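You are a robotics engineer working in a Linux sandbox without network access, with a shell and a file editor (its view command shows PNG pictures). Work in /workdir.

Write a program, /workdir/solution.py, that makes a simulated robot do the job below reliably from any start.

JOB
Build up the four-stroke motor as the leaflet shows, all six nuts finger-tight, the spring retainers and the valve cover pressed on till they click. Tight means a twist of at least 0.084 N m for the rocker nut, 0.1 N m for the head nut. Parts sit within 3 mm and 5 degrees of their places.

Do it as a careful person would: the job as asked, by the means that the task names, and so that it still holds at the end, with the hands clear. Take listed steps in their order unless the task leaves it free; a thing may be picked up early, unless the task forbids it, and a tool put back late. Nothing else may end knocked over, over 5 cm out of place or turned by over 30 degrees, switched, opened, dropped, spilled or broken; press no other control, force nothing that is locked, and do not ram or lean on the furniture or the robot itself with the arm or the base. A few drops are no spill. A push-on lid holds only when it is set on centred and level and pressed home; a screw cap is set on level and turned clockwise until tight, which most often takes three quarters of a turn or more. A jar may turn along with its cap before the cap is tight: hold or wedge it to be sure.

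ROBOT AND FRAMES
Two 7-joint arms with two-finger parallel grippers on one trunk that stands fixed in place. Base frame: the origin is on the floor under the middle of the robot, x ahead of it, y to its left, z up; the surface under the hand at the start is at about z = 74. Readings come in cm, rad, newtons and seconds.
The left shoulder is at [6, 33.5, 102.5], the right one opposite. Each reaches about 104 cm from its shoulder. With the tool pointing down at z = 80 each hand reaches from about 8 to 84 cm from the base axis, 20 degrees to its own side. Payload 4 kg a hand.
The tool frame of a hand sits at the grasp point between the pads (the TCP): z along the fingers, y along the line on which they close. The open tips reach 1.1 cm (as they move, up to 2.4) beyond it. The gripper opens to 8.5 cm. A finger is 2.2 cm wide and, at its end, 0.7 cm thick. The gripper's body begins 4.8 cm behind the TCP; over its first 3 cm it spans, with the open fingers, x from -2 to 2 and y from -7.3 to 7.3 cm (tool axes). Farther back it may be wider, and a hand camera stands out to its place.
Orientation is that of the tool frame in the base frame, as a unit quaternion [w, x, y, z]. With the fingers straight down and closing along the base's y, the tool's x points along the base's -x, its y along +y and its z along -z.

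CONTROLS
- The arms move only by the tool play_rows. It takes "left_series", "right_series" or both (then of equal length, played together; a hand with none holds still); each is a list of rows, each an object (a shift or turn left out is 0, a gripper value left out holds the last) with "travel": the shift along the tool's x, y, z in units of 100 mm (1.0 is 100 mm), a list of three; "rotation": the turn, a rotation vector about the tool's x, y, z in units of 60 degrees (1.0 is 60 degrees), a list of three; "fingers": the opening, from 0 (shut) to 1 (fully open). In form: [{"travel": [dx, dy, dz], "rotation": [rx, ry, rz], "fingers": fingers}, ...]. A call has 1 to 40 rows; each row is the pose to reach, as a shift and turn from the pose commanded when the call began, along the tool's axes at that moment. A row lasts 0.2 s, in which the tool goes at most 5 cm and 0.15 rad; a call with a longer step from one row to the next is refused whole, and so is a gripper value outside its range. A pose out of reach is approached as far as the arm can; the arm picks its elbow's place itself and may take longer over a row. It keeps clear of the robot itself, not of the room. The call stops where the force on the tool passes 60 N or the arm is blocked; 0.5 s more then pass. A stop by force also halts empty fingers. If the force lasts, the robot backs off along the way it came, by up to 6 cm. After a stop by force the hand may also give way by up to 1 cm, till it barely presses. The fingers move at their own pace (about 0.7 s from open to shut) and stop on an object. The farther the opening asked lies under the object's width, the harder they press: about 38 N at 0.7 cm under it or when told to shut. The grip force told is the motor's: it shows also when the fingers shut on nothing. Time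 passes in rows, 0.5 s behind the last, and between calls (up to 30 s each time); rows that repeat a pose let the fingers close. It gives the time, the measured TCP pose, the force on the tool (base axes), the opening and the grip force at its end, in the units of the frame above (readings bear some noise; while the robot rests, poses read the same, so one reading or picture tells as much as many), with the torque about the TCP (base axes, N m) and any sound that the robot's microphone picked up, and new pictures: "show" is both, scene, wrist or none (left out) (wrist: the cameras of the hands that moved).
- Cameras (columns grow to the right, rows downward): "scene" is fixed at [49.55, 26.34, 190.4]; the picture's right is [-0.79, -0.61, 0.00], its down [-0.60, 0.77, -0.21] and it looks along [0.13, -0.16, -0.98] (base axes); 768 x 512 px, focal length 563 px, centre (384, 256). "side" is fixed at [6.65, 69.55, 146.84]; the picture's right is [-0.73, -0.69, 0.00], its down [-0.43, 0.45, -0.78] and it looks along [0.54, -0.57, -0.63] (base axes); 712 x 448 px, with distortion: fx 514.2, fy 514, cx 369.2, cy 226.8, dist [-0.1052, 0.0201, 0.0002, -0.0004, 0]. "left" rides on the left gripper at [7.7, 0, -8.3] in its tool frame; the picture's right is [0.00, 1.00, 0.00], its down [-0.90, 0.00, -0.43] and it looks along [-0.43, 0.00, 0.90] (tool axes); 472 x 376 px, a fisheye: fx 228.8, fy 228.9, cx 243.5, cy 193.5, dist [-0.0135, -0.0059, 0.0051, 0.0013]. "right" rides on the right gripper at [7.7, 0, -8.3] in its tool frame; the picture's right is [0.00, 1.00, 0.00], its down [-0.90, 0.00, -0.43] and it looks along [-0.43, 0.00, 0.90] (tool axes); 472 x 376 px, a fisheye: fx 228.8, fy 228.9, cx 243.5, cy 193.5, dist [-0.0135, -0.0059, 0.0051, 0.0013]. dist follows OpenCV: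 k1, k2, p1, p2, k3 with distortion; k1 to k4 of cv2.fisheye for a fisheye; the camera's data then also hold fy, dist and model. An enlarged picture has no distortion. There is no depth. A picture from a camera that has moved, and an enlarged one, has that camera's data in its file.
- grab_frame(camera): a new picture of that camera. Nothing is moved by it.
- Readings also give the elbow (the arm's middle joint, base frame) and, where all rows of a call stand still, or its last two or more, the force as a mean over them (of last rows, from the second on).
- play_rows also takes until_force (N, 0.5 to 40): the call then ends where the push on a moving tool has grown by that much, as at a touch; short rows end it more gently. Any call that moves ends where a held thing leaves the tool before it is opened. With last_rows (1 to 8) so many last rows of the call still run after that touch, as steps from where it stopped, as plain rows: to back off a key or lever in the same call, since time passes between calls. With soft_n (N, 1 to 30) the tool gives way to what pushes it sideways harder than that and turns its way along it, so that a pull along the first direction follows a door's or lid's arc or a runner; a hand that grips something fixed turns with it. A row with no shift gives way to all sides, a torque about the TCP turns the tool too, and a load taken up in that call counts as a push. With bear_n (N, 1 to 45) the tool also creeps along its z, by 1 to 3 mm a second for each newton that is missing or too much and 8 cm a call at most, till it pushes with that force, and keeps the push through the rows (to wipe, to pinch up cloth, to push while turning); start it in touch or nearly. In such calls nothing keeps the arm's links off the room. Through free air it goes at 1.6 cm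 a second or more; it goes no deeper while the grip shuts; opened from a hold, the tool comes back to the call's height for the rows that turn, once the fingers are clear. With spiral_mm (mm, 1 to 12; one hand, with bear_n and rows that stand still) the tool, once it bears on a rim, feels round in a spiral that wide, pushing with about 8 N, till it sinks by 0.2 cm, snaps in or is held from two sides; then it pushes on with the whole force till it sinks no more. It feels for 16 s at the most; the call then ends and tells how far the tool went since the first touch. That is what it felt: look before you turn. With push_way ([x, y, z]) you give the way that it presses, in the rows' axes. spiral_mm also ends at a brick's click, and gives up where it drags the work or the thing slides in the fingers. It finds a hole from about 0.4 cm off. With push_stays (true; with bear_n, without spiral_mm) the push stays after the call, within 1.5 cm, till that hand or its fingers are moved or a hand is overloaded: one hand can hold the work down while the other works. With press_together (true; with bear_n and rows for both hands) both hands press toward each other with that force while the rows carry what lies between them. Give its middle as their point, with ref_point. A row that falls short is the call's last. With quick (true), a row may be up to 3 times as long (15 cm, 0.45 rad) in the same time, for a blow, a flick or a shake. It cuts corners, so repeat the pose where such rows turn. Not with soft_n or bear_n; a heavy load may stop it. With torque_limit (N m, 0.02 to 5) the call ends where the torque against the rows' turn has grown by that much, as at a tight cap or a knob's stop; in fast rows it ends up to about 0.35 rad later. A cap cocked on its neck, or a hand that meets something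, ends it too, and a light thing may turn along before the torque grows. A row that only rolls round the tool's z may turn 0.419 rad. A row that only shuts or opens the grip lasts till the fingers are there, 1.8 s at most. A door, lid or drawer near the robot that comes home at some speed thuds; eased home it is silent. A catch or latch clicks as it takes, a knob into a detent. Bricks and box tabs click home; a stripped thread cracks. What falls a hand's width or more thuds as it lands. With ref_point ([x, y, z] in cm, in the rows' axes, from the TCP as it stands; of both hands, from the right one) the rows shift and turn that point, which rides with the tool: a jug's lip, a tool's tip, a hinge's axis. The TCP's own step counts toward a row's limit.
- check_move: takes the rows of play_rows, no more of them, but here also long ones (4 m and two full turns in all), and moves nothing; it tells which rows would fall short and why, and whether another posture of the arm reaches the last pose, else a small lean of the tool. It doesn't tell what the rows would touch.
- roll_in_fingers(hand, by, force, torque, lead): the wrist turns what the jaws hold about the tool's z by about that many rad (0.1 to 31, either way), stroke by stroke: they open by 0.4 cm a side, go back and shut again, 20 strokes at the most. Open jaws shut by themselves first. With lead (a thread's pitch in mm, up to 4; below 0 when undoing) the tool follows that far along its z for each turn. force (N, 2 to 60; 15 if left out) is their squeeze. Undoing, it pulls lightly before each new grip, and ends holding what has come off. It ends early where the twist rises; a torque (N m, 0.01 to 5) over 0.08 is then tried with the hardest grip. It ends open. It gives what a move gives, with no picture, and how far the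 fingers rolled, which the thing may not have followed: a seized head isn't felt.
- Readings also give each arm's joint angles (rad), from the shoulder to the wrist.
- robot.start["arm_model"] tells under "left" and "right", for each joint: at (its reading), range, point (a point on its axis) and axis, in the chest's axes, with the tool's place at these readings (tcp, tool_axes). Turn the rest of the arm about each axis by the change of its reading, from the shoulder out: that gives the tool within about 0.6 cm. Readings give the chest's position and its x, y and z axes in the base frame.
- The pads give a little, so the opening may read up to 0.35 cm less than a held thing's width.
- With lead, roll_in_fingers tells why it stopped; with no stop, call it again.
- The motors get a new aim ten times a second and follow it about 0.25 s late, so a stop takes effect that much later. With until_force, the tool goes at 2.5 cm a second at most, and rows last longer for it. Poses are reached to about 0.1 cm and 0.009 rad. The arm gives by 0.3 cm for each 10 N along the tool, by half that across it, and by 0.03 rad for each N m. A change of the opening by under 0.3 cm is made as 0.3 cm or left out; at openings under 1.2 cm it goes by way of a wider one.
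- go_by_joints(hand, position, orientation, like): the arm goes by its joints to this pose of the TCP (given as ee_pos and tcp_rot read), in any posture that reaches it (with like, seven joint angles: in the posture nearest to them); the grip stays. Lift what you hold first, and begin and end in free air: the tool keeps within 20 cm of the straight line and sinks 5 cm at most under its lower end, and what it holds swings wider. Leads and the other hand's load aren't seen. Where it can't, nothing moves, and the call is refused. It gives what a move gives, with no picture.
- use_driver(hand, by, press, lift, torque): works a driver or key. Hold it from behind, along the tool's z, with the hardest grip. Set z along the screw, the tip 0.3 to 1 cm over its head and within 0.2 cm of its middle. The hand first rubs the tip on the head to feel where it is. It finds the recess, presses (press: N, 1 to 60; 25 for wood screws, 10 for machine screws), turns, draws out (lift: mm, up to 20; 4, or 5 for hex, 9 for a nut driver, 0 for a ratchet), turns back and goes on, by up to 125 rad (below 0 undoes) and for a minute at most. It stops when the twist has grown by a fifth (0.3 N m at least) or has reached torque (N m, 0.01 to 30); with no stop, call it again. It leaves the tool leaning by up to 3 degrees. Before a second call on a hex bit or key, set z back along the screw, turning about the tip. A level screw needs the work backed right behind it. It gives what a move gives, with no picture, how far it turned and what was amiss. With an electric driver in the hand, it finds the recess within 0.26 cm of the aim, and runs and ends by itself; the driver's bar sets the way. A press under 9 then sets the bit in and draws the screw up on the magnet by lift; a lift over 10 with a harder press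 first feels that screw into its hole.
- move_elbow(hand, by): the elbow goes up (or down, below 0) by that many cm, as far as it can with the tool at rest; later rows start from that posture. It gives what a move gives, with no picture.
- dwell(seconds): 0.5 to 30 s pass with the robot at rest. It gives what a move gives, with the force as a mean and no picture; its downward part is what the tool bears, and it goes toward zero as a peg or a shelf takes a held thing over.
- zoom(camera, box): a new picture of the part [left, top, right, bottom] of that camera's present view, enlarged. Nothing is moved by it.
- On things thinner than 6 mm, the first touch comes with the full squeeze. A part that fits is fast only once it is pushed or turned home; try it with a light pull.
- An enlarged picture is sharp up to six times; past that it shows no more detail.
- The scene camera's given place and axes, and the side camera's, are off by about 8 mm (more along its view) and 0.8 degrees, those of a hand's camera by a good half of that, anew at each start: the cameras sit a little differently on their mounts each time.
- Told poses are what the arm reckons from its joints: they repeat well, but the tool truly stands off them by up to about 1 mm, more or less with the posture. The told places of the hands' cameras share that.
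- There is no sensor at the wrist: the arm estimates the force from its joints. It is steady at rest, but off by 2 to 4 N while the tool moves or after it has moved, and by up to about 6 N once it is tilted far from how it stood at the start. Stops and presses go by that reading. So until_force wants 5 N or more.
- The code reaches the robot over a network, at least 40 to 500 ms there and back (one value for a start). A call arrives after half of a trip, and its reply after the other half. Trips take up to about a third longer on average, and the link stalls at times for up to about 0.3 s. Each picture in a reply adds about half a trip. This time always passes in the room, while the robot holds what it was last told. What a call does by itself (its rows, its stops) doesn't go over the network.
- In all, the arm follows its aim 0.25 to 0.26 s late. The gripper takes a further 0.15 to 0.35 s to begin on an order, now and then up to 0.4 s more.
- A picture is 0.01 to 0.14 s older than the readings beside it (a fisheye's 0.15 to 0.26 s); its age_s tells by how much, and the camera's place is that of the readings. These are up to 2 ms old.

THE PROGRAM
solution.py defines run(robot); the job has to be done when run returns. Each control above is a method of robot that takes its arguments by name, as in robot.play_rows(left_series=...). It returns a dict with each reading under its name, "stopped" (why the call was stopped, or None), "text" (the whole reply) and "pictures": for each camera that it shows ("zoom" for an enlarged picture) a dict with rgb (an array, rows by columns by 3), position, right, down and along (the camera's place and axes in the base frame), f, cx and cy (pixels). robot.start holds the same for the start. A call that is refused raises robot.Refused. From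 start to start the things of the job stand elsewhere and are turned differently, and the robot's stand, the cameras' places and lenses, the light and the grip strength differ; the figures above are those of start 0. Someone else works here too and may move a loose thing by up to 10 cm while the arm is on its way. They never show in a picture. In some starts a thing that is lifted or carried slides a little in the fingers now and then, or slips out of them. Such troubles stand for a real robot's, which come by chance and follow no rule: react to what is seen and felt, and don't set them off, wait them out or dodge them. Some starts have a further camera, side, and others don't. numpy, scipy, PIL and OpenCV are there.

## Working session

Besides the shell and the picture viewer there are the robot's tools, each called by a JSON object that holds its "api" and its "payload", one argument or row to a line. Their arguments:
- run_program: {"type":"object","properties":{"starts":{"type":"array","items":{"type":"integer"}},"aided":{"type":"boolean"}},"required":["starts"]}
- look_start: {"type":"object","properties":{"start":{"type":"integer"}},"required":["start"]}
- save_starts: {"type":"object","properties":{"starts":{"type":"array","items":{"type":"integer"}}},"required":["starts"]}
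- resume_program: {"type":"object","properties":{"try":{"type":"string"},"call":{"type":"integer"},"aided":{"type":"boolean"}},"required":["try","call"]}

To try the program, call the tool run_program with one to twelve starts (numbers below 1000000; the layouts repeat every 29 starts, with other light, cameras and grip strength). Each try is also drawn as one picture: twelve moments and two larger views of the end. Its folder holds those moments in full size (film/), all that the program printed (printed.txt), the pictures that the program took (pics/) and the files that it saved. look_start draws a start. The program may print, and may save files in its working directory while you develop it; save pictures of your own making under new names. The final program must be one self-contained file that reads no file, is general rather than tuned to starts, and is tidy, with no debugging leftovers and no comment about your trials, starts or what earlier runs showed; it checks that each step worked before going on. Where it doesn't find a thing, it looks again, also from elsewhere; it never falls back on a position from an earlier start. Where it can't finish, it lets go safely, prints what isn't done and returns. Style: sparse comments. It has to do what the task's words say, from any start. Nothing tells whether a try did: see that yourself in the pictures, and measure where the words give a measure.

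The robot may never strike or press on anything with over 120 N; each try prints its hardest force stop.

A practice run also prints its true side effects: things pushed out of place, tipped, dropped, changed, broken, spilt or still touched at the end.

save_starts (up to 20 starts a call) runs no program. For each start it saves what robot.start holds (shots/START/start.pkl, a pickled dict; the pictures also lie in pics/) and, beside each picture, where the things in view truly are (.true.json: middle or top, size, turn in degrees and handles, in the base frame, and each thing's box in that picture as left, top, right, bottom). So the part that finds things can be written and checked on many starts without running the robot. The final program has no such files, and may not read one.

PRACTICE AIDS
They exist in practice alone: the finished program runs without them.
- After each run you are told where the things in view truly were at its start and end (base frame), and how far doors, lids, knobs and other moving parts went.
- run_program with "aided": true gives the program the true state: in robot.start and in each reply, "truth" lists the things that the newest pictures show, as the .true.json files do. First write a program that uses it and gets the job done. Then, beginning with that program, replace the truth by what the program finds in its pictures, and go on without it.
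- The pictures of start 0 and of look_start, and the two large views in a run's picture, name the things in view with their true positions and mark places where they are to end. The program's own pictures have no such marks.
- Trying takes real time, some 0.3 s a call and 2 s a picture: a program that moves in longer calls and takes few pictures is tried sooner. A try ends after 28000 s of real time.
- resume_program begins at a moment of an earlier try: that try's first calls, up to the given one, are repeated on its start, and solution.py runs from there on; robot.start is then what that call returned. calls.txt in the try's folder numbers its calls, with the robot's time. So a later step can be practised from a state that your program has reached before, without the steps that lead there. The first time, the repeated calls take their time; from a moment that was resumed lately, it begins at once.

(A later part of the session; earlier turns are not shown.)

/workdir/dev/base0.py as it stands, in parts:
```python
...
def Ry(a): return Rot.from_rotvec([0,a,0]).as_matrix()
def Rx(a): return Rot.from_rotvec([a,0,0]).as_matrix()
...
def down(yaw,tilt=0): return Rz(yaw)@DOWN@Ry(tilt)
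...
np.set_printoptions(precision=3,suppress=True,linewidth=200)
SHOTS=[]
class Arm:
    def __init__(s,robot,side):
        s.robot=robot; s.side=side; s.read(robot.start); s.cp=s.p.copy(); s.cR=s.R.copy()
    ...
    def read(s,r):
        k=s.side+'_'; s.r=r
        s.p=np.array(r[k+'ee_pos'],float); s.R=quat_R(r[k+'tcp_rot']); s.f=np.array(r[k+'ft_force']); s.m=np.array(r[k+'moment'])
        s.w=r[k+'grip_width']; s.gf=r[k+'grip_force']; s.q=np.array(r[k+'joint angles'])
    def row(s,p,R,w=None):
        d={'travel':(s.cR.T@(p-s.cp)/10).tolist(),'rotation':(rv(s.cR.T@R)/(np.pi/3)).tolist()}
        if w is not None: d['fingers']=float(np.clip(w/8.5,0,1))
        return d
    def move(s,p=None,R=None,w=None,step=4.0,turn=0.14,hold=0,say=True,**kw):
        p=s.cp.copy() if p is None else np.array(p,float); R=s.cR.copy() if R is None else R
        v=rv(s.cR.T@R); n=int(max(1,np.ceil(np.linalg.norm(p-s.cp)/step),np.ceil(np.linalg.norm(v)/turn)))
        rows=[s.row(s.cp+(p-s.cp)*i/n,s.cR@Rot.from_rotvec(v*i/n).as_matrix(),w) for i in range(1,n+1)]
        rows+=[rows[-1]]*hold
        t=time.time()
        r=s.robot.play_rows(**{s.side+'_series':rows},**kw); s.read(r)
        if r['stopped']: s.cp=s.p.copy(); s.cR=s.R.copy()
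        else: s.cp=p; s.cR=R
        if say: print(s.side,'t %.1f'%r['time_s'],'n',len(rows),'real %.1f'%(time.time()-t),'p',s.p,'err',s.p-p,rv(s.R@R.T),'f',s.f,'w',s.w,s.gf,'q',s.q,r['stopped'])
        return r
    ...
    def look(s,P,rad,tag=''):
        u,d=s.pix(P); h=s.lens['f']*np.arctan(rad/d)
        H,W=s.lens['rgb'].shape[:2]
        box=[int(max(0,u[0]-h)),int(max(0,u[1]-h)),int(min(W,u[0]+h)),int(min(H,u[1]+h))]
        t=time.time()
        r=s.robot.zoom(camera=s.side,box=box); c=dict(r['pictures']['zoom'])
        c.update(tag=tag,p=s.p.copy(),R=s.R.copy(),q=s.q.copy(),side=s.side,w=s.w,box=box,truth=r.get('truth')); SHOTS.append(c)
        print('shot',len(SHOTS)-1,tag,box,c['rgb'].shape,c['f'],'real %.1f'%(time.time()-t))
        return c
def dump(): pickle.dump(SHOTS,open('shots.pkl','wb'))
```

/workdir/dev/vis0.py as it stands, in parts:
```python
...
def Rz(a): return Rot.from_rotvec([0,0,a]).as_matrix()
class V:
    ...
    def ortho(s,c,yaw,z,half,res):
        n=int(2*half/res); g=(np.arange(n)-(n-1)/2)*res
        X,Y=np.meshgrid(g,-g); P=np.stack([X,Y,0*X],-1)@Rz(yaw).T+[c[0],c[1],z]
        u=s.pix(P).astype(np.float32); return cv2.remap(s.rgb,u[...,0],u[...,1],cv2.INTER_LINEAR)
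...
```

{"api": "run_program", "payload": {
  "starts": [0,1,2,3]
}}

```text
start 0: the program ran to its end; ended at 17 s after 37 calls; force stops 0; side effects: none; picture: runs/005_start0/film.png
truly, at the start (base frame, cm): head gasket middle [69.7, 30.0, 75.7], turned -77.0 degrees; cylinder head middle [51.6, 23.4, 77.7], turned 83.0 degrees; guide plate middle [55.1, 46.3, 74.8], turned -82.0 degrees; push rod middle [71.9, -12.5, 80.1], turned -82.0 degrees; blue valve spring middle [71.9, 16.7, 75.2], turned 153.0 degrees; rocker arm middle [85.6, -32.7, 74.6], turned 66.0 degrees; push rod middle [72.5, -17.4, 80.1], turned -82.0 degrees; blue valve spring middle [50.5, -3.0, 75.2], turned -116.0 degrees; rocker arm middle [68.3, -5.7, 74.6], turned 33.0 degrees; head nut middle [48.4, 9.9, 74.8], turned -88.0 degrees; head nut middle [69.5, -31.4, 74.8], turned -179.0 degrees; head nut middle [56.2, -14.4, 74.8], turned -137.0 degrees; head nut middle [65.5, -27.4, 74.8], turned -33.0 degrees; spring retainer middle [59.9, -4.7, 74.4], turned -122.0 degrees; spring retainer middle [43.6, -25.6, 74.4], turned 135.0 degrees; rocker nut middle [70.2, 3.5, 74.6], turned 12.0 degrees
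truly, at the end (base frame, cm): head gasket middle [69.7, 30.0, 75.7], turned -77.0 degrees; cylinder head middle [51.6, 23.4, 77.7], turned 83.0 degrees; guide plate middle [55.1, 46.3, 74.8], turned -82.0 degrees; push rod middle [71.9, -12.5, 80.1], turned -82.0 degrees; blue valve spring middle [71.9, 16.7, 75.2], turned 153.0 degrees; rocker arm middle [85.6, -32.7, 74.6], turned 66.0 degrees; push rod middle [72.5, -17.4, 80.1], turned -82.0 degrees; blue valve spring middle [50.5, -3.0, 75.2], turned -116.0 degrees; rocker arm middle [68.3, -5.7, 74.6], turned 33.0 degrees; head nut middle [48.4, 9.9, 74.8], turned -88.0 degrees; head nut middle [69.5, -31.4, 74.8], turned -179.0 degrees; head nut middle [56.2, -14.4, 74.8], turned -137.0 degrees; head nut middle [65.5, -27.4, 74.8], turned -33.0 degrees; spring retainer middle [59.9, -4.7, 74.4], turned -122.0 degrees; spring retainer middle [43.6, -25.6, 74.4], turned 135.0 degrees; rocker nut middle [70.2, 3.5, 74.6], turned 12.0 degrees
3.0 None [ 42.    30.06 105.99] [-0.169  0.147 -0.284  1.662  0.038  1.34   1.449] [ 41.99 -30.05 106.03] [-0.335  0.159 -0.49   1.66   0.08   1.339  1.4  ]
6.5 None [ 40.    40.01 104.03] [-0.44  -0.168 -0.086  2.126 -0.237  0.782  0.492] [ 39.95 -14.01 103.91] [-0.056  0.009 -0.785  1.977  0.389  0.862 -0.935]
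9.8 None [ 40.01  12.93 103.98] [-0.342  0.063 -1.138  1.953  0.469  0.894 -1.03 ] [ 39.99 -38.02 104.02] [-0.157 -0.185  0.068  2.142 -0.122  0.761  0.3  ]
13.1 None [ 70.02  13.01 104.03] [-0.031  0.745 -0.887  1.119  0.867  1.19  -0.808] [ 70.03 -37.98 103.99] [-0.072  0.51   0.047  1.293 -0.089  0.906  0.152]
16.0 None [ 70.02  39.95 104.  ] [-0.649  0.719 -1.033  1.258  0.752  1.065 -0.354] [ 70.   -13.95 103.98] [ 0.426  0.588  0.131  1.161  0.082  0.984 -0.361]
real 1798382773.5168707 1798382813.093626

start 1: the program ran to its end; ended at 34 s after 37 calls; force stops 0; side effects: none; picture: runs/005_start1/film.png
truly, at the start (base frame, cm): head gasket middle [72.7, 15.9, 75.7], turned -89.0 degrees; cylinder head middle [43.8, 5.8, 77.7], turned -85.0 degrees; guide plate middle [61.3, 14.7, 74.8], turned 4.0 degrees; push rod middle [67.6, -21.6, 80.1], turned -76.0 degrees; blue valve spring middle [57.0, -33.4, 75.2], turned -12.0 degrees; rocker arm middle [78.0, -10.4, 74.6], turned -17.0 degrees; push rod middle [68.7, -26.4, 80.1], turned -76.0 degrees; blue valve spring middle [76.5, -27.8, 75.2], turned -50.0 degrees; rocker arm middle [64.1, -15.5, 74.6], turned 109.0 degrees; head nut middle [50.2, -38.1, 74.8], turned -43.0 degrees; head nut middle [77.2, -22.3, 74.8], turned 7.0 degrees; head nut middle [75.5, 5.7, 74.8], turned 55.0 degrees; head nut middle [53.5, -26.8, 74.8], turned 66.0 degrees; spring retainer middle [62.2, 7.6, 74.4], turned 2.0 degrees; spring retainer middle [75.0, -1.4, 74.4], turned -77.0 degrees; rocker nut middle [55.3, 5.5, 74.6], turned 104.0 degrees
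truly, at the end (base frame, cm): head gasket middle [72.7, 15.9, 75.7], turned -89.0 degrees; cylinder head middle [43.8, 5.8, 77.7], turned -85.0 degrees; guide plate middle [61.3, 14.7, 74.8], turned 4.0 degrees; push rod middle [67.6, -21.6, 80.1], turned -76.0 degrees; blue valve spring middle [57.0, -33.4, 75.2], turned -12.0 degrees; rocker arm middle [78.0, -10.4, 74.6], turned -17.0 degrees; push rod middle [68.7, -26.4, 80.1], turned -76.0 degrees; blue valve spring middle [76.5, -27.8, 75.2], turned -50.0 degrees; rocker arm middle [64.1, -15.5, 74.6], turned 109.0 degrees; head nut middle [50.2, -38.1, 74.8], turned -43.0 degrees; head nut middle [77.2, -22.3, 74.8], turned 7.0 degrees; head nut middle [75.5, 5.7, 74.8], turned 55.0 degrees; head nut middle [53.5, -26.8, 74.8], turned 66.0 degrees; spring retainer middle [62.2, 7.6, 74.4], turned 2.0 degrees; spring retainer middle [75.0, -1.4, 74.4], turned -77.0 degrees; rocker nut middle [55.3, 5.5, 74.6], turned 104.0 degrees
2.5 None [ 42.8   24.23 107.3 ] [ 0.101  0.173 -0.155  1.583  0.026  1.389  1.738] [ 43.53 -33.23 105.86] [ 0.815  1.058  2.199  1.663 -0.922  2.047 -3.065]
3.7 None [ 43.01  25.   107.12] [ 0.075  0.154 -0.129  1.611 -0.01   1.353  1.67 ] [ 43.44 -33.3  105.86] [ 0.813  1.054  2.196  1.663 -0.918  2.047 -3.061]
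11.5 None [ 38.8   26.29 107.01] [ 0.051  0.052 -0.126  1.73  -0.024  1.337  1.702] [ 43.56 -33.31 105.8 ] [ 0.813  1.056  2.196  1.669 -0.925  2.042 -3.061]
18.8 None [ 36.53  18.74 103.56] [ 0.19   0.079 -0.237  1.817 -0.009  1.218  1.45 ] [ 41.75 -29.9  103.87] [ 0.909  1.11   2.243  1.765 -0.92   2.051 -3.058]
27.3 None [ 62.35  10.86 104.24] [ 0.288  0.745 -0.188  0.782  0.099  1.592  1.45 ] [ 20.3  -40.72 103.68] [ 1.004  0.75   2.581  2.176 -0.379  1.632 -2.555]
real 1798382771.8587859 1798382831.3222985

start 2: the program ran to its end; ended at 25 s after 37 calls; force stops 0; side effects: none; picture: runs/005_start2/film.png
truly, at the start (base frame, cm): head gasket middle [69.4, 25.9, 75.7], turned -124.0 degrees; cylinder head middle [40.0, 6.8, 77.7], turned 128.0 degrees; guide plate middle [76.8, 8.6, 74.8], turned 167.0 degrees; push rod middle [72.1, -30.7, 80.1], turned -93.0 degrees; blue valve spring middle [71.5, -10.0, 75.2], turned -58.0 degrees; rocker arm middle [45.6, -14.9, 74.6], turned 161.0 degrees; push rod middle [71.8, -35.6, 80.1], turned -93.0 degrees; blue valve spring middle [65.2, -32.2, 75.2], turned 51.0 degrees; rocker arm middle [71.4, -18.7, 74.6], turned 137.0 degrees; head nut middle [69.5, -24.9, 74.8], turned -126.0 degrees; head nut middle [59.2, -31.4, 74.8], turned -92.0 degrees; head nut middle [64.6, -27.7, 74.8], turned 124.0 degrees; head nut middle [55.4, -5.5, 74.8], turned 83.0 degrees; spring retainer middle [83.6, -34.0, 74.4], turned 109.0 degrees; spring retainer middle [56.1, -13.1, 74.4], turned -115.0 degrees; rocker nut middle [56.9, -0.7, 74.6], turned -51.0 degrees
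truly, at the end (base frame, cm): head gasket middle [69.4, 25.9, 75.7], turned -124.0 degrees; cylinder head middle [40.0, 6.8, 77.7], turned 128.0 degrees; guide plate middle [76.8, 8.6, 74.8], turned 167.0 degrees; push rod middle [72.1, -30.7, 80.1], turned -93.0 degrees; blue valve spring middle [71.5, -10.0, 75.2], turned -58.0 degrees; rocker arm middle [45.6, -14.9, 74.6], turned 161.0 degrees; push rod middle [71.8, -35.6, 80.1], turned -93.0 degrees; blue valve spring middle [65.2, -32.2, 75.2], turned 51.0 degrees; rocker arm middle [71.4, -18.7, 74.6], turned 137.0 degrees; head nut middle [69.5, -24.9, 74.8], turned -126.0 degrees; head nut middle [59.2, -31.4, 74.8], turned -92.0 degrees; head nut middle [64.6, -27.7, 74.8], turned 124.0 degrees; head nut middle [55.4, -5.5, 74.8], turned 83.0 degrees; spring retainer middle [83.6, -34.0, 74.4], turned 109.0 degrees; spring retainer middle [56.1, -13.1, 74.4], turned -115.0 degrees; rocker nut middle [56.9, -0.7, 74.6], turned -51.0 degrees
3.1 None [ 42.    30.07 106.03] [-0.234  0.15  -0.363  1.662  0.054  1.34   1.433] [ 41.98 -30.03 105.95] [-0.15   0.145 -0.267  1.663  0.04   1.339  1.45 ]
6.7 None [ 39.94  40.02 104.04] [-0.511 -0.173 -0.15   2.131 -0.25   0.778  0.503] [ 39.98 -14.   103.93] [ 0.145  0.    -0.581  1.983  0.38   0.857 -0.93 ]
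12.2 None [ 39.97  13.04 103.97] [-0.468  0.094 -1.293  1.957  0.524  0.909 -1.084] [ 40.03 -37.98 104.  ] [-0.045 -0.19   0.161  2.145 -0.089  0.757  0.264]
17.4 None [ 69.98  13.09 103.94] [-0.052  0.763 -0.948  1.126  0.922  1.211 -0.838] [ 69.99 -38.04 103.97] [-0.014  0.508  0.148  1.299 -0.164  0.909  0.204]
22.3 None [ 69.96  40.05 104.02] [-0.677  0.75  -1.117  1.264  0.829  1.094 -0.4  ] [ 70.04 -13.95 103.97] [ 0.475  0.59   0.227  1.164  0.003  0.979 -0.311]
real 1798382774.2079365 1798382822.652078

start 3: the program ran to its end; ended at 31 s after 37 calls; force stops 0; side effects: none; picture: runs/005_start3/film.png
truly, at the start (base frame, cm): head gasket middle [75.7, 31.2, 75.7], turned -88.0 degrees; cylinder head middle [54.7, 34.0, 77.7], turned -103.0 degrees; guide plate middle [54.8, 49.3, 74.8], turned 152.0 degrees; push rod middle [71.5, -16.4, 80.1], turned -87.0 degrees; blue valve spring middle [56.9, -2.0, 75.2], turned 33.0 degrees; rocker arm middle [70.3, -28.6, 74.6], turned 92.0 degrees; push rod middle [71.7, -21.3, 80.1], turned -87.0 degrees; blue valve spring middle [61.6, -2.5, 75.2], turned 164.0 degrees; rocker arm middle [72.5, -3.6, 74.6], turned 116.0 degrees; head nut middle [64.3, 22.9, 74.8], turned -59.0 degrees; head nut middle [53.2, -9.7, 74.8], turned -15.0 degrees; head nut middle [64.4, -14.0, 74.8], turned 127.0 degrees; head nut middle [69.8, 1.6, 74.8], turned -113.0 degrees; spring retainer middle [57.8, 8.6, 74.4], turned -53.0 degrees; spring retainer middle [74.5, 1.9, 74.4], turned 122.0 degrees; rocker nut middle [66.6, -19.1, 74.6], turned -57.0 degrees
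truly, at the end (base frame, cm): head gasket middle [75.7, 31.2, 75.7], turned -88.0 degrees; cylinder head middle [54.7, 34.0, 77.7], turned -103.0 degrees; guide plate middle [54.8, 49.3, 74.8], turned 152.0 degrees; push rod middle [71.5, -16.4, 80.1], turned -87.0 degrees; blue valve spring middle [56.9, -2.0, 75.2], turned 33.0 degrees; rocker arm middle [70.3, -28.6, 74.6], turned 92.0 degrees; push rod middle [71.7, -21.3, 80.1], turned -87.0 degrees; blue valve spring middle [61.6, -2.5, 75.2], turned 164.0 degrees; rocker arm middle [72.5, -3.6, 74.6], turned 116.0 degrees; head nut middle [64.3, 22.9, 74.8], turned -59.0 degrees; head nut middle [53.2, -9.7, 74.8], turned -15.0 degrees; head nut middle [64.4, -14.0, 74.8], turned 127.0 degrees; head nut middle [69.8, 1.6, 74.8], turned -113.0 degrees; spring retainer middle [57.8, 8.6, 74.4], turned -53.0 degrees; spring retainer middle [74.5, 1.9, 74.4], turned 122.0 degrees; rocker nut middle [66.6, -19.1, 74.6], turned -57.0 degrees
3.1 None [ 41.92  30.02 106.03] [-0.18   0.147 -0.304  1.662  0.047  1.342  1.438] [ 41.99 -30.   106.03] [-0.347  0.161 -0.504  1.66   0.082  1.339  1.398]
7.0 None [ 39.98  40.06 104.07] [-0.456 -0.169 -0.099  2.126 -0.237  0.782  0.492] [ 39.99 -14.02 103.97] [-0.07   0.005 -0.792  1.979  0.384  0.855 -0.93 ]
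13.8 None [ 39.94  13.01 103.98] [-0.368  0.072 -1.173  1.953  0.483  0.902 -1.045] [ 39.98 -38.01 103.94] [-0.162 -0.187  0.068  2.145 -0.127  0.757  0.307]
20.4 None [ 69.99  13.06 103.94] [-0.037  0.75  -0.904  1.119  0.883  1.199 -0.817] [ 70.02 -38.01 103.99] [-0.075  0.508  0.045  1.297 -0.091  0.902  0.152]
26.8 None [ 69.95  40.02 103.96] [-0.656  0.726 -1.052  1.26   0.771  1.073 -0.367] [ 70.01 -13.95 104.01] [ 0.424  0.585  0.129  1.164  0.08   0.979 -0.36 ]
real 1798382772.5646408 1798382827.0940228
```

```bash
cd /workdir; tail -qn1 runs/*_start[0-3]/printed.txt; ls runs
```

```text
dict_keys(['stopped', 'text', '2.05 times; it has an f, cx and cy of its own', 'truth', 'pictures'])
taken
real 1798382773.5168707 1798382813.093626
real 1798382771.8587859 1798382831.3222985
real 1798382774.2079365 1798382822.652078
real 1798382772.5646408 1798382827.0940228
003_start0
004_start0
005_start0
005_start1
005_start2
005_start3
```

```bash
cd /workdir; python3 -c "
import pickle
for n in range(29):
    s=pickle.load(open(f'shots/{n}/start.pkl','rb'))
    print(n,len(s['pictures']),[round(x) for x in s['left_ee_pos']],[round(x,1) for x in s['left_joint angles']],[round(x) for x in s['right_ee_pos']],[round(x,1) for x in s['right_joint angles']],s['pictures']['left']['f'],s['pictures']['left']['rgb'].shape[:2], s['chest position'][2])
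"
cat > dev/o1.py <<'E'
import sys; sys.path.insert(0,'dev')
from vis0 import *; from mont import mont
S=[V(c) for c in pickle.load(open(sys.argv[1]+'/shots.pkl','rb'))]
print(S[0].f,S[0].rgb.shape,S[0].pp,S[0].C)
out=[]
for grp in (range(0,4),range(4,8)):
    acc=0
    best=np.full((1200,1200),1e9); im=np.zeros((1200,1200,3),np.uint8)
    g=(np.arange(1200)-599.5)*0.1; X,Y=np.meshgrid(g,-g); P=np.stack([X,Y,0*X],-1)@Rz(-np.pi/2).T+[62,7,74.5]
    for k in grp:
        for v in S[4*k:4*k+4]:
            o=v.ortho([62,7],-np.pi/2,74.5,60,0.1); d=np.linalg.norm(P[...,:2]-v.C[:2],axis=2); m=(o.sum(2)>0)&(d<best); im[m]=o[m]; best[m]=d[m]
    out.append(im[230:930] if grp[0] else im[400:1000])
Image=__import__('PIL.Image').Image; Image.fromarray(np.vstack(out[::-1])).save('v/a.png')
E
python3 dev/o1.py runs/005_start0
```

```text
0 4 [43, 16, 111] [-0.0, 0.3, -0.6, 1.4, 0.2, 1.5, 2.5] [51, -18, 105] [-0.2, 0.5, -0.8, 1.3, 0.4, 1.5, 2.5] 228.8 (376, 472) 102.49
1 4 [45, 9, 111] [0.3, 0.4, -0.4, 1.2, 0.2, 1.6, 2.5] [47, -41, 106] [0.5, 0.4, 1.0, 1.5, -0.3, 1.4, -2.6] 228.8 (376, 472) 102.5
2 4 [42, 20, 112] [-0.2, 0.2, -0.7, 1.4, 0.1, 1.5, 2.7] [43, -16, 112] [0.0, 0.3, -0.6, 1.3, 0.2, 1.6, 2.6] 228.8 (376, 472) 102.46
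3 4 [42, 19, 111] [-0.1, 0.2, -0.6, 1.5, 0.1, 1.5, 2.6] [50, -22, 104] [-0.3, 0.5, -0.8, 1.4, 0.3, 1.4, 2.6] 228.8 (376, 472) 102.47
4 4 [48, 26, 104] [-0.5, 0.4, -1.0, 1.5, 0.4, 1.4, 2.6] [45, -6, 110] [0.8, 0.4, 0.3, 1.2, -0.1, 1.6, 2.6] 228.8 (376, 472) 102.49
5 4 [45, 9, 104] [0.3, 0.4, -0.4, 1.4, 0.1, 1.4, 2.5] [45, -31, 108] [-0.9, 0.6, -1.5, 1.5, 0.6, 1.6, 2.5] 228.8 (376, 472) 102.46
6 4 [44, 14, 109] [0.0, 0.3, -0.6, 1.4, 0.2, 1.5, 2.5] [43, -17, 111] [-0.1, 0.3, -0.6, 1.4, 0.1, 1.5, 2.6] 228.8 (376, 472) 102.47
7 4 [48, 26, 104] [-0.3, 0.4, -0.7, 1.5, 0.3, 1.4, 2.7] [43, -15, 110] [-0.0, 0.3, -0.6, 1.4, 0.2, 1.5, 2.5] 228.8 (376, 472) 102.49
8 4 [42, 19, 107] [-0.5, 0.4, -1.3, 1.6, 0.4, 1.5, 2.3] [44, -15, 105] [-0.0, 0.3, -0.7, 1.5, 0.2, 1.4, 2.5] 228.8 (376, 472) 102.47
9 4 [49, 24, 104] [-0.1, 0.4, -0.5, 1.5, 0.2, 1.4, 2.8] [44, -14, 109] [0.1, 0.3, -0.6, 1.4, 0.2, 1.5, 2.5] 228.8 (376, 472) 102.49
10 4 [42, 18, 107] [-0.0, 0.2, -0.5, 1.5, 0.1, 1.4, 2.6] [43, -15, 108] [-0.1, 0.3, -0.7, 1.4, 0.2, 1.5, 2.5] 228.8 (376, 472) 102.46
11 4 [40, 23, 113] [-0.7, 0.4, -1.6, 1.5, 0.4, 1.7, 2.4] [45, -9, 107] [0.3, 0.4, -0.4, 1.3, 0.1, 1.5, 2.5] 228.8 (376, 472) 102.48
12 4 [44, 13, 109] [0.1, 0.3, -0.5, 1.4, 0.2, 1.5, 2.5] [41, -21, 112] [-0.6, 0.4, -1.4, 1.4, 0.4, 1.6, 2.4] 228.8 (376, 472) 102.47
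13 4 [44, 13, 112] [0.1, 0.3, -0.6, 1.3, 0.2, 1.6, 2.5] [49, -24, 107] [-0.5, 0.5, -1.2, 1.4, 0.5, 1.5, 2.5] 228.8 (376, 472) 102.48
14 4 [48, 26, 104] [-0.2, 0.3, -0.6, 1.5, 0.2, 1.3, 2.8] [43, -17, 114] [-0.0, 0.3, -0.6, 1.3, 0.1, 1.6, 2.6] 228.8 (376, 472) 102.49
15 4 [47, 27, 104] [-0.2, 0.3, -0.5, 1.5, 0.2, 1.3, 2.8] [45, -8, 109] [0.3, 0.4, -0.4, 1.3, 0.1, 1.5, 2.5] 228.8 (376, 472) 102.47
16 4 [44, 13, 107] [0.0, 0.4, -0.7, 1.4, 0.2, 1.4, 2.4] [47, -28, 109] [-0.7, 0.6, -1.4, 1.4, 0.6, 1.6, 2.4] 228.8 (376, 472) 102.48
17 4 [42, 19, 111] [-0.1, 0.2, -0.6, 1.4, 0.1, 1.5, 2.7] [44, -15, 114] [0.1, 0.3, -0.5, 1.2, 0.1, 1.6, 2.6] 228.8 (376, 472) 102.47
18 4 [45, 12, 113] [0.2, 0.3, -0.5, 1.2, 0.1, 1.6, 2.5] [42, -18, 112] [-0.3, 0.3, -1.0, 1.4, 0.3, 1.6, 2.5] 228.8 (376, 472) 102.48
19 4 [44, 13, 106] [0.1, 0.3, -0.5, 1.4, 0.2, 1.4, 2.5] [40, -23, 111] [-0.7, 0.3, -1.3, 1.5, 0.3, 1.5, 2.5] 228.8 (376, 472) 102.49
20 4 [44, 12, 109] [0.1, 0.3, -0.5, 1.4, 0.2, 1.5, 2.5] [47, -27, 107] [-0.6, 0.5, -1.2, 1.5, 0.5, 1.5, 2.6] 228.8 (376, 472) 102.48
21 4 [47, 27, 108] [-0.4, 0.4, -0.8, 1.4, 0.3, 1.5, 2.7] [44, -15, 114] [0.1, 0.3, -0.6, 1.2, 0.2, 1.6, 2.5] 228.8 (376, 472) 102.48
22 4 [44, 13, 106] [0.1, 0.4, -0.6, 1.4, 0.2, 1.4, 2.5] [48, -26, 105] [-0.6, 0.6, -1.3, 1.5, 0.5, 1.5, 2.5] 228.8 (376, 472) 102.48
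23 4 [47, 27, 109] [-0.5, 0.4, -1.0, 1.4, 0.4, 1.5, 2.6] [45, -9, 112] [0.3, 0.4, -0.4, 1.2, 0.1, 1.6, 2.5] 228.8 (376, 472) 102.49
24 4 [51, 19, 104] [-0.1, 0.5, -0.7, 1.4, 0.3, 1.4, 2.6] [44, -12, 112] [0.2, 0.3, -0.4, 1.3, 0.1, 1.6, 2.5] 228.8 (376, 472) 102.48
25 4 [43, 16, 112] [0.0, 0.3, -0.6, 1.3, 0.2, 1.6, 2.6] [42, -19, 113] [-0.2, 0.2, -0.8, 1.4, 0.2, 1.6, 2.6] 228.8 (376, 472) 102.48
26 4 [47, 28, 108] [-0.6, 0.5, -1.2, 1.4, 0.4, 1.5, 2.6] [45, -11, 112] [0.2, 0.3, -0.4, 1.2, 0.1, 1.6, 2.5] 228.8 (376, 472) 102.49
27 4 [36, 11, 115] [0.6, 0.1, -0.0, 1.4, 0.0, 1.6, 2.5] [43, -16, 108] [-0.1, 0.3, -0.7, 1.4, 0.2, 1.5, 2.5] 228.8 (376, 472) 102.48
28 4 [44, 14, 107] [0.1, 0.3, -0.4, 1.5, 0.1, 1.4, 2.6] [44, -32, 107] [-0.9, 0.6, -1.5, 1.5, 0.6, 1.6, 2.5] 228.8 (376, 472) 102.49
684.6 (472, 472, 3) [456.5 560.1] [ 43.45  39.97 114.79]
```

View /workdir/v/a.png

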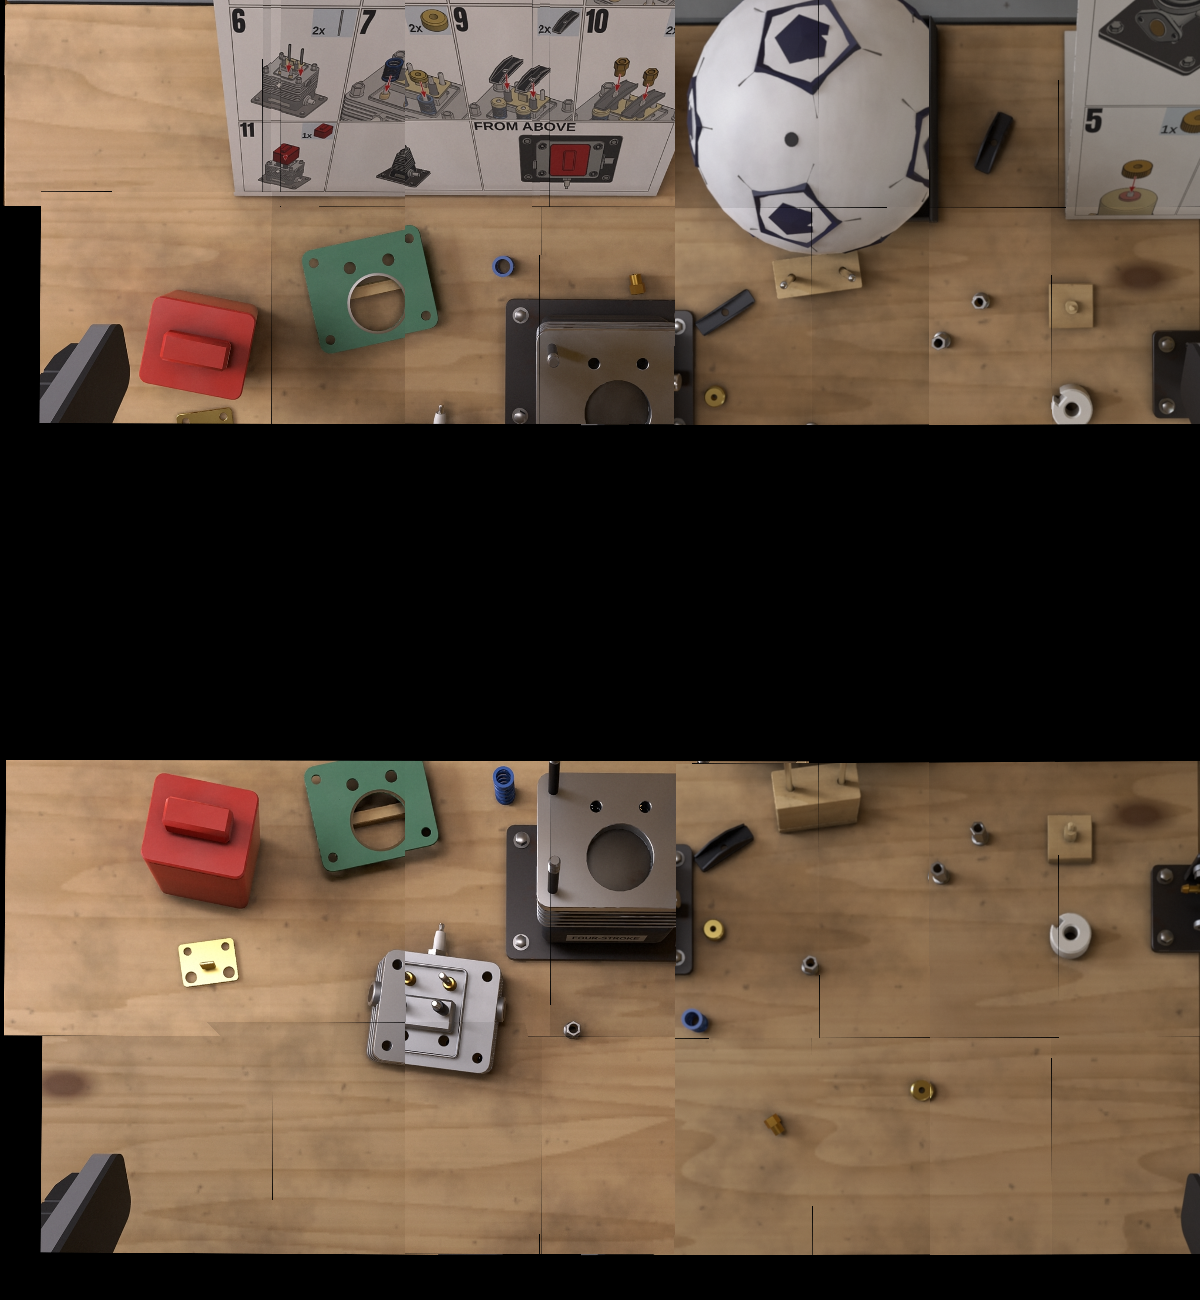

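```bash
cd /workdir
python3 - <<'E'
s=open('/workdir/dev/base0.py').read()
s=s.replace("SHOTS=[]","SHOTS=[]\n_log=open('log.txt','w')\ndef log(*a): print(*a,file=_log,flush=True)").replace("if say: print(","if say: log(").replace("        print('shot'","        log('shot'")
open('/workdir/dev/base0.py','w').write(s)
E
cat > dev/e3.py <<'E'
def run(robot):
    L=Arm(robot,'left'); Rr=Arm(robot,'right'); A=np.array
    def views(a,P,rad,z,tag,specs,safe=96):
        P=A(P,float)
        a.move([a.cp[0],a.cp[1],max(safe,a.cp[2])]); 
        first=True
        for yaw,tilt,off in specs:
            R=down(yaw)@Ry(tilt); p=P-R[:,2]*z+A([off[0],off[1],0])
            if first: a.move([p[0],p[1],max(safe,p[2])],R); first=False
            a.move(p,R,hold=1); a.look(P,rad,tag)
    try:
        r=robot.check_move(left_series=[L.row(A([60,5,90.]),down(0)),L.row(A([80,-15,90.]),down(0)),L.row(A([50,15,90.]),down(-1.5))]); log(r)
        r=robot.check_move(left_series=[L.row(A([60,5,90.]),down(0))]); log(r)
        Rr.move([40,-35,105])
        views(L,[62,7,83.2],9,14,'block',[(0,0,(0,0)),(0,-.4,(0,0)),(0,.3,(0,0)),(0,0,(-4,7)),(1.5,-.3,(0,0)),(3,.35,(0,0)),(3,0,(0,-4)),(1.5,.3,(0,0))])
        views(L,[51.6,23.4,78],8,12,'head',[(0,0,(0,0)),(0,-.5,(0,0)),(1.5,-.3,(0,0)),(3,-.3,(0,0)),(4.4,-.4,(0,0)),(3,.4,(0,0)),(1.5,.4,(0,0))])
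        views(L,[69.7,30,75.5],7.5,12,'gasket',[(0.3,-.75,(0,0)),(0.3,0.3,(0,0)),(1.6,.3,(0,0))])
        views(L,[65.5,46,78],7,14,'cover',[(0.6,-.5,(0,0)),(0.6,.3,(0,0)),(2,-.3,(0,0)),(3.4,0,(0,0))])
        views(L,[55.1,46.3,74.5],3.6,7,'plate',[(2.4,0,(0,0)),(2.4,.4,(0,0)),(0.8,-.5,(0,0)),(0.8,0,(0,0))])
        views(L,[48.4,9.9,74.8],2,7,'nut',[(0,0,(0,0)),(0,-.5,(0,0)),(0,.5,(0,0))])
        L.move([45,30,100],down(0))
        for w in (8.5,5,2,0):
            L.move(w=w,hold=3); L.look(L.p+[0,0,-1],5.5 if w>4 else 3.5,'fingersL')
        L.move(w=2,hold=3)
        for P,tag,rad in (([50.5,-3,75.2],'spring',2),([43.6,-25.6,74.4],'ret',2),([40.2,-11.3,74.6],'rnut',2.5)):
            views(Rr,P,rad,7,tag,[(0,0,(0,0)),(0,-.5,(0,0)),(-1.5,-.4,(0,0)),(-3,0,(0,0)),(-1.5,.5,(0,0))],safe=90)
        views(Rr,[68.3,-5.7,74.6],4,13,'rocker',[(-.6,-.45,(0,0)),(-.6,0.2,(0,0)),(-1.5,0,(0,0))])
        views(Rr,[72.2,-15,80],7.5,14,'rods',[(-1.5,-.3,(0,0)),(-.2,-.6,(0,0)),(-.2,0,(0,0))],safe=98)
        Rr.move([45,-15,98],down(0))
        for w in (8.5,5,2,0):
            Rr.move(w=w,hold=3); Rr.look(Rr.p+[0,0,-1],5.5 if w>4 else 3.5,'fingersR')
        Rr.move(w=8.5)
        # look at the left gripper from the side
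        L.move([50,12,95],down(1.5708)); L.move(R=down(3.14))
        Rr.move([50,-12,92],down(0.4)); Rr.move(R=Rx(0.6)@down(0.8)); 
        for yaw in (3.14,1.57):
            L.move(R=down(yaw)); Rr.move(); Rr.look([50,12,102],16,'gripper')
        for k in range(12):
            d=A([[.03,0,0],[.03,0,0],[.03,0,0],[.03,0,0],[0,.05,0],[0,.05,0],[0,.05,0],[0,0,-.3],[0,0,-.3],[0,0,-.3],[-.1,0,0],[0,-.1,0]][k]); L.move(L.cp+d)
    finally: dump()
E
cat dev/base0.py dev/e3.py > solution.py
```

```text
(no output)
```

{"api": "run_program", "payload": {
  "starts": [0]
}}

```text
start 0: the program ran to its end; ended at 219 s after 167 calls; force stops 0; side effects: none; picture: runs/006_start0/film.png
truly, at the start (base frame, cm): head gasket middle [69.7, 30.0, 75.7], turned -77.0 degrees; cylinder head middle [51.6, 23.4, 77.7], turned 83.0 degrees; guide plate middle [55.1, 46.3, 74.8], turned -82.0 degrees; push rod middle [71.9, -12.5, 80.1], turned -82.0 degrees; blue valve spring middle [71.9, 16.7, 75.2], turned 153.0 degrees; rocker arm middle [85.6, -32.7, 74.6], turned 66.0 degrees; push rod middle [72.5, -17.4, 80.1], turned -82.0 degrees; blue valve spring middle [50.5, -3.0, 75.2], turned -116.0 degrees; rocker arm middle [68.3, -5.7, 74.6], turned 33.0 degrees; head nut middle [48.4, 9.9, 74.8], turned -88.0 degrees; head nut middle [69.5, -31.4, 74.8], turned -179.0 degrees; head nut middle [56.2, -14.4, 74.8], turned -137.0 degrees; head nut middle [65.5, -27.4, 74.8], turned -33.0 degrees; spring retainer middle [59.9, -4.7, 74.4], turned -122.0 degrees; spring retainer middle [43.6, -25.6, 74.4], turned 135.0 degrees; rocker nut middle [70.2, 3.5, 74.6], turned 12.0 degrees
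truly, at the end (base frame, cm): head gasket middle [69.7, 30.0, 75.7], turned -77.0 degrees; cylinder head middle [51.6, 23.4, 77.7], turned 83.0 degrees; guide plate middle [55.1, 46.3, 74.8], turned -82.0 degrees; push rod middle [71.9, -12.5, 80.1], turned -82.0 degrees; blue valve spring middle [71.9, 16.7, 75.2], turned 153.0 degrees; rocker arm middle [85.6, -32.7, 74.6], turned 66.0 degrees; push rod middle [72.5, -17.4, 80.1], turned -82.0 degrees; blue valve spring middle [50.5, -3.0, 75.2], turned -116.0 degrees; rocker arm middle [68.3, -5.7, 74.6], turned 33.0 degrees; head nut middle [48.4, 9.9, 74.8], turned -88.0 degrees; head nut middle [69.5, -31.4, 74.8], turned -179.0 degrees; head nut middle [56.2, -14.4, 74.8], turned -137.0 degrees; head nut middle [65.5, -27.4, 74.8], turned -33.0 degrees; spring retainer middle [59.9, -4.7, 74.4], turned -122.0 degrees; spring retainer middle [43.6, -25.6, 74.4], turned 135.0 degrees; rocker nut middle [70.2, 3.5, 74.6], turned 12.0 degrees
```

```bash
cd /workdir; head -2 runs/006_start0/log.txt; tail -12 runs/006_start0/log.txt | cut -c1-130; grep shot runs/006_start0/log.txt | awk '{printf "%s:%s ",$2,$3}'; grep -v None runs/006_start0/log.txt | grep -v shot | tail -n +3| head
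```

```text
{'stopped': None, 'text': 'left hand would fall short: row 2, 3 (row 2: joint 4 at its end (1 is at the shoulder); short by 17.5 cm and 0.0 rad; another posture of the arm reaches the last pose)', 'left hand would fall short': 'row 2, 3 (row 2: joint 4 at its end (1 is at the shoulder); short by 17.5 cm and 0.0 rad; another posture of the arm reaches the last pose)', 'pictures': {}}
{'stopped': None, 'text': 'every row is in reach', 'every row is in reach': '', 'pictures': {}}
left t 210.2 n 1 real 0.4 p [48.77 11.99 93.04] err [-1.26 -0.01 -1.96] [-0.004 -0.117  0.004] f [0.2 0.2 0.7] w 2.0 0.0 q [ 0.03 
left t 211.0 n 1 real 0.5 p [48.76 11.98 93.04] err [-1.3  -0.02 -1.96] [-0.004 -0.117  0.004] f [0.1 0.1 0.8] w 2.0 0.0 q [ 0.03 
left t 211.7 n 1 real 0.5 p [48.76 11.98 93.04] err [-1.33 -0.02 -1.96] [-0.004 -0.117  0.004] f [0.1 0.2 0.8] w 2.0 0.0 q [ 0.03 
left t 212.5 n 1 real 0.4 p [48.86 12.03 93.05] err [-1.26  0.03 -1.95] [-0.004 -0.117  0.004] f [-1.  -0.2  0.7] w 2.0 0.0 q [ 0.
left t 213.3 n 1 real 0.4 p [48.85 12.03 93.04] err [-1.27 -0.02 -1.96] [-0.004 -0.117  0.004] f [-1.2 -0.1  1. ] w 2.0 0.1 q [ 0.
left t 214.0 n 1 real 0.4 p [48.85 12.03 93.05] err [-1.27 -0.07 -1.95] [-0.004 -0.117  0.004] f [-1.3 -0.2  0.8] w 2.0 0.1 q [ 0.
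left t 214.8 n 1 real 0.4 p [48.87 12.18 93.04] err [-1.25  0.03 -1.96] [-0.004 -0.117  0.004] f [0.4 0.6 0.3] w 2.0 0.0 q [ 0.023
left t 215.6 n 1 real 0.4 p [48.86 12.16 92.72] err [-1.26  0.01 -1.98] [-0.004 -0.117  0.004] f [-1.1 -0.5  1.1] w 2.0 0.1 q [ 0.
left t 216.4 n 1 real 0.4 p [48.89 12.15 92.49] err [-1.23 -0.   -1.91] [-0.004 -0.117  0.004] f [-0.7  0.3 -0.1] w 2.0 0.1 q [ 0.
left t 217.1 n 1 real 0.4 p [48.88 12.13 92.14] err [-1.24 -0.02 -1.96] [-0.003 -0.116  0.004] f [0.7 0.5 0.6] w 2.0 0.1 q [ 0.031
left t 217.9 n 1 real 0.4 p [48.9  12.14 92.16] err [-1.12 -0.01 -1.94] [-0.004 -0.117  0.004] f [0.8 0.6 0.7] w 2.0 0.2 q [ 0.031
left t 218.7 n 1 real 0.4 p [48.82 12.08 92.16] err [-1.2   0.03 -1.94] [-0.004 -0.117  0.004] f [ 1.7 -0.1  0.4] w 2.0 0.0 q [ 0.
0:block 1:block 2:block 3:block 4:block 5:block 6:block 7:block 8:head 9:head 10:head 11:head 12:head 13:head 14:head 15:gasket 16:gasket 17:gasket 18:cover 19:cover 20:cover 21:cover 22:plate 23:plate 24:plate 25:plate 26:nut 27:nut 28:nut 29:fingersL 30:fingersL 31:fingersL 32:fingersL 33:spring 34:spring 35:spring 36:spring 37:spring 38:ret 39:ret 40:ret 41:ret 42:ret 43:rnut 44:rnut 45:rnut 46:rnut 47:rnut 48:rocker 49:rocker 50:rocker 51:rods 52:rods 53:rods 54:fingersR 55:fingersR 56:fingersR 57:fingersR 58:gripper 59:gripper 
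```

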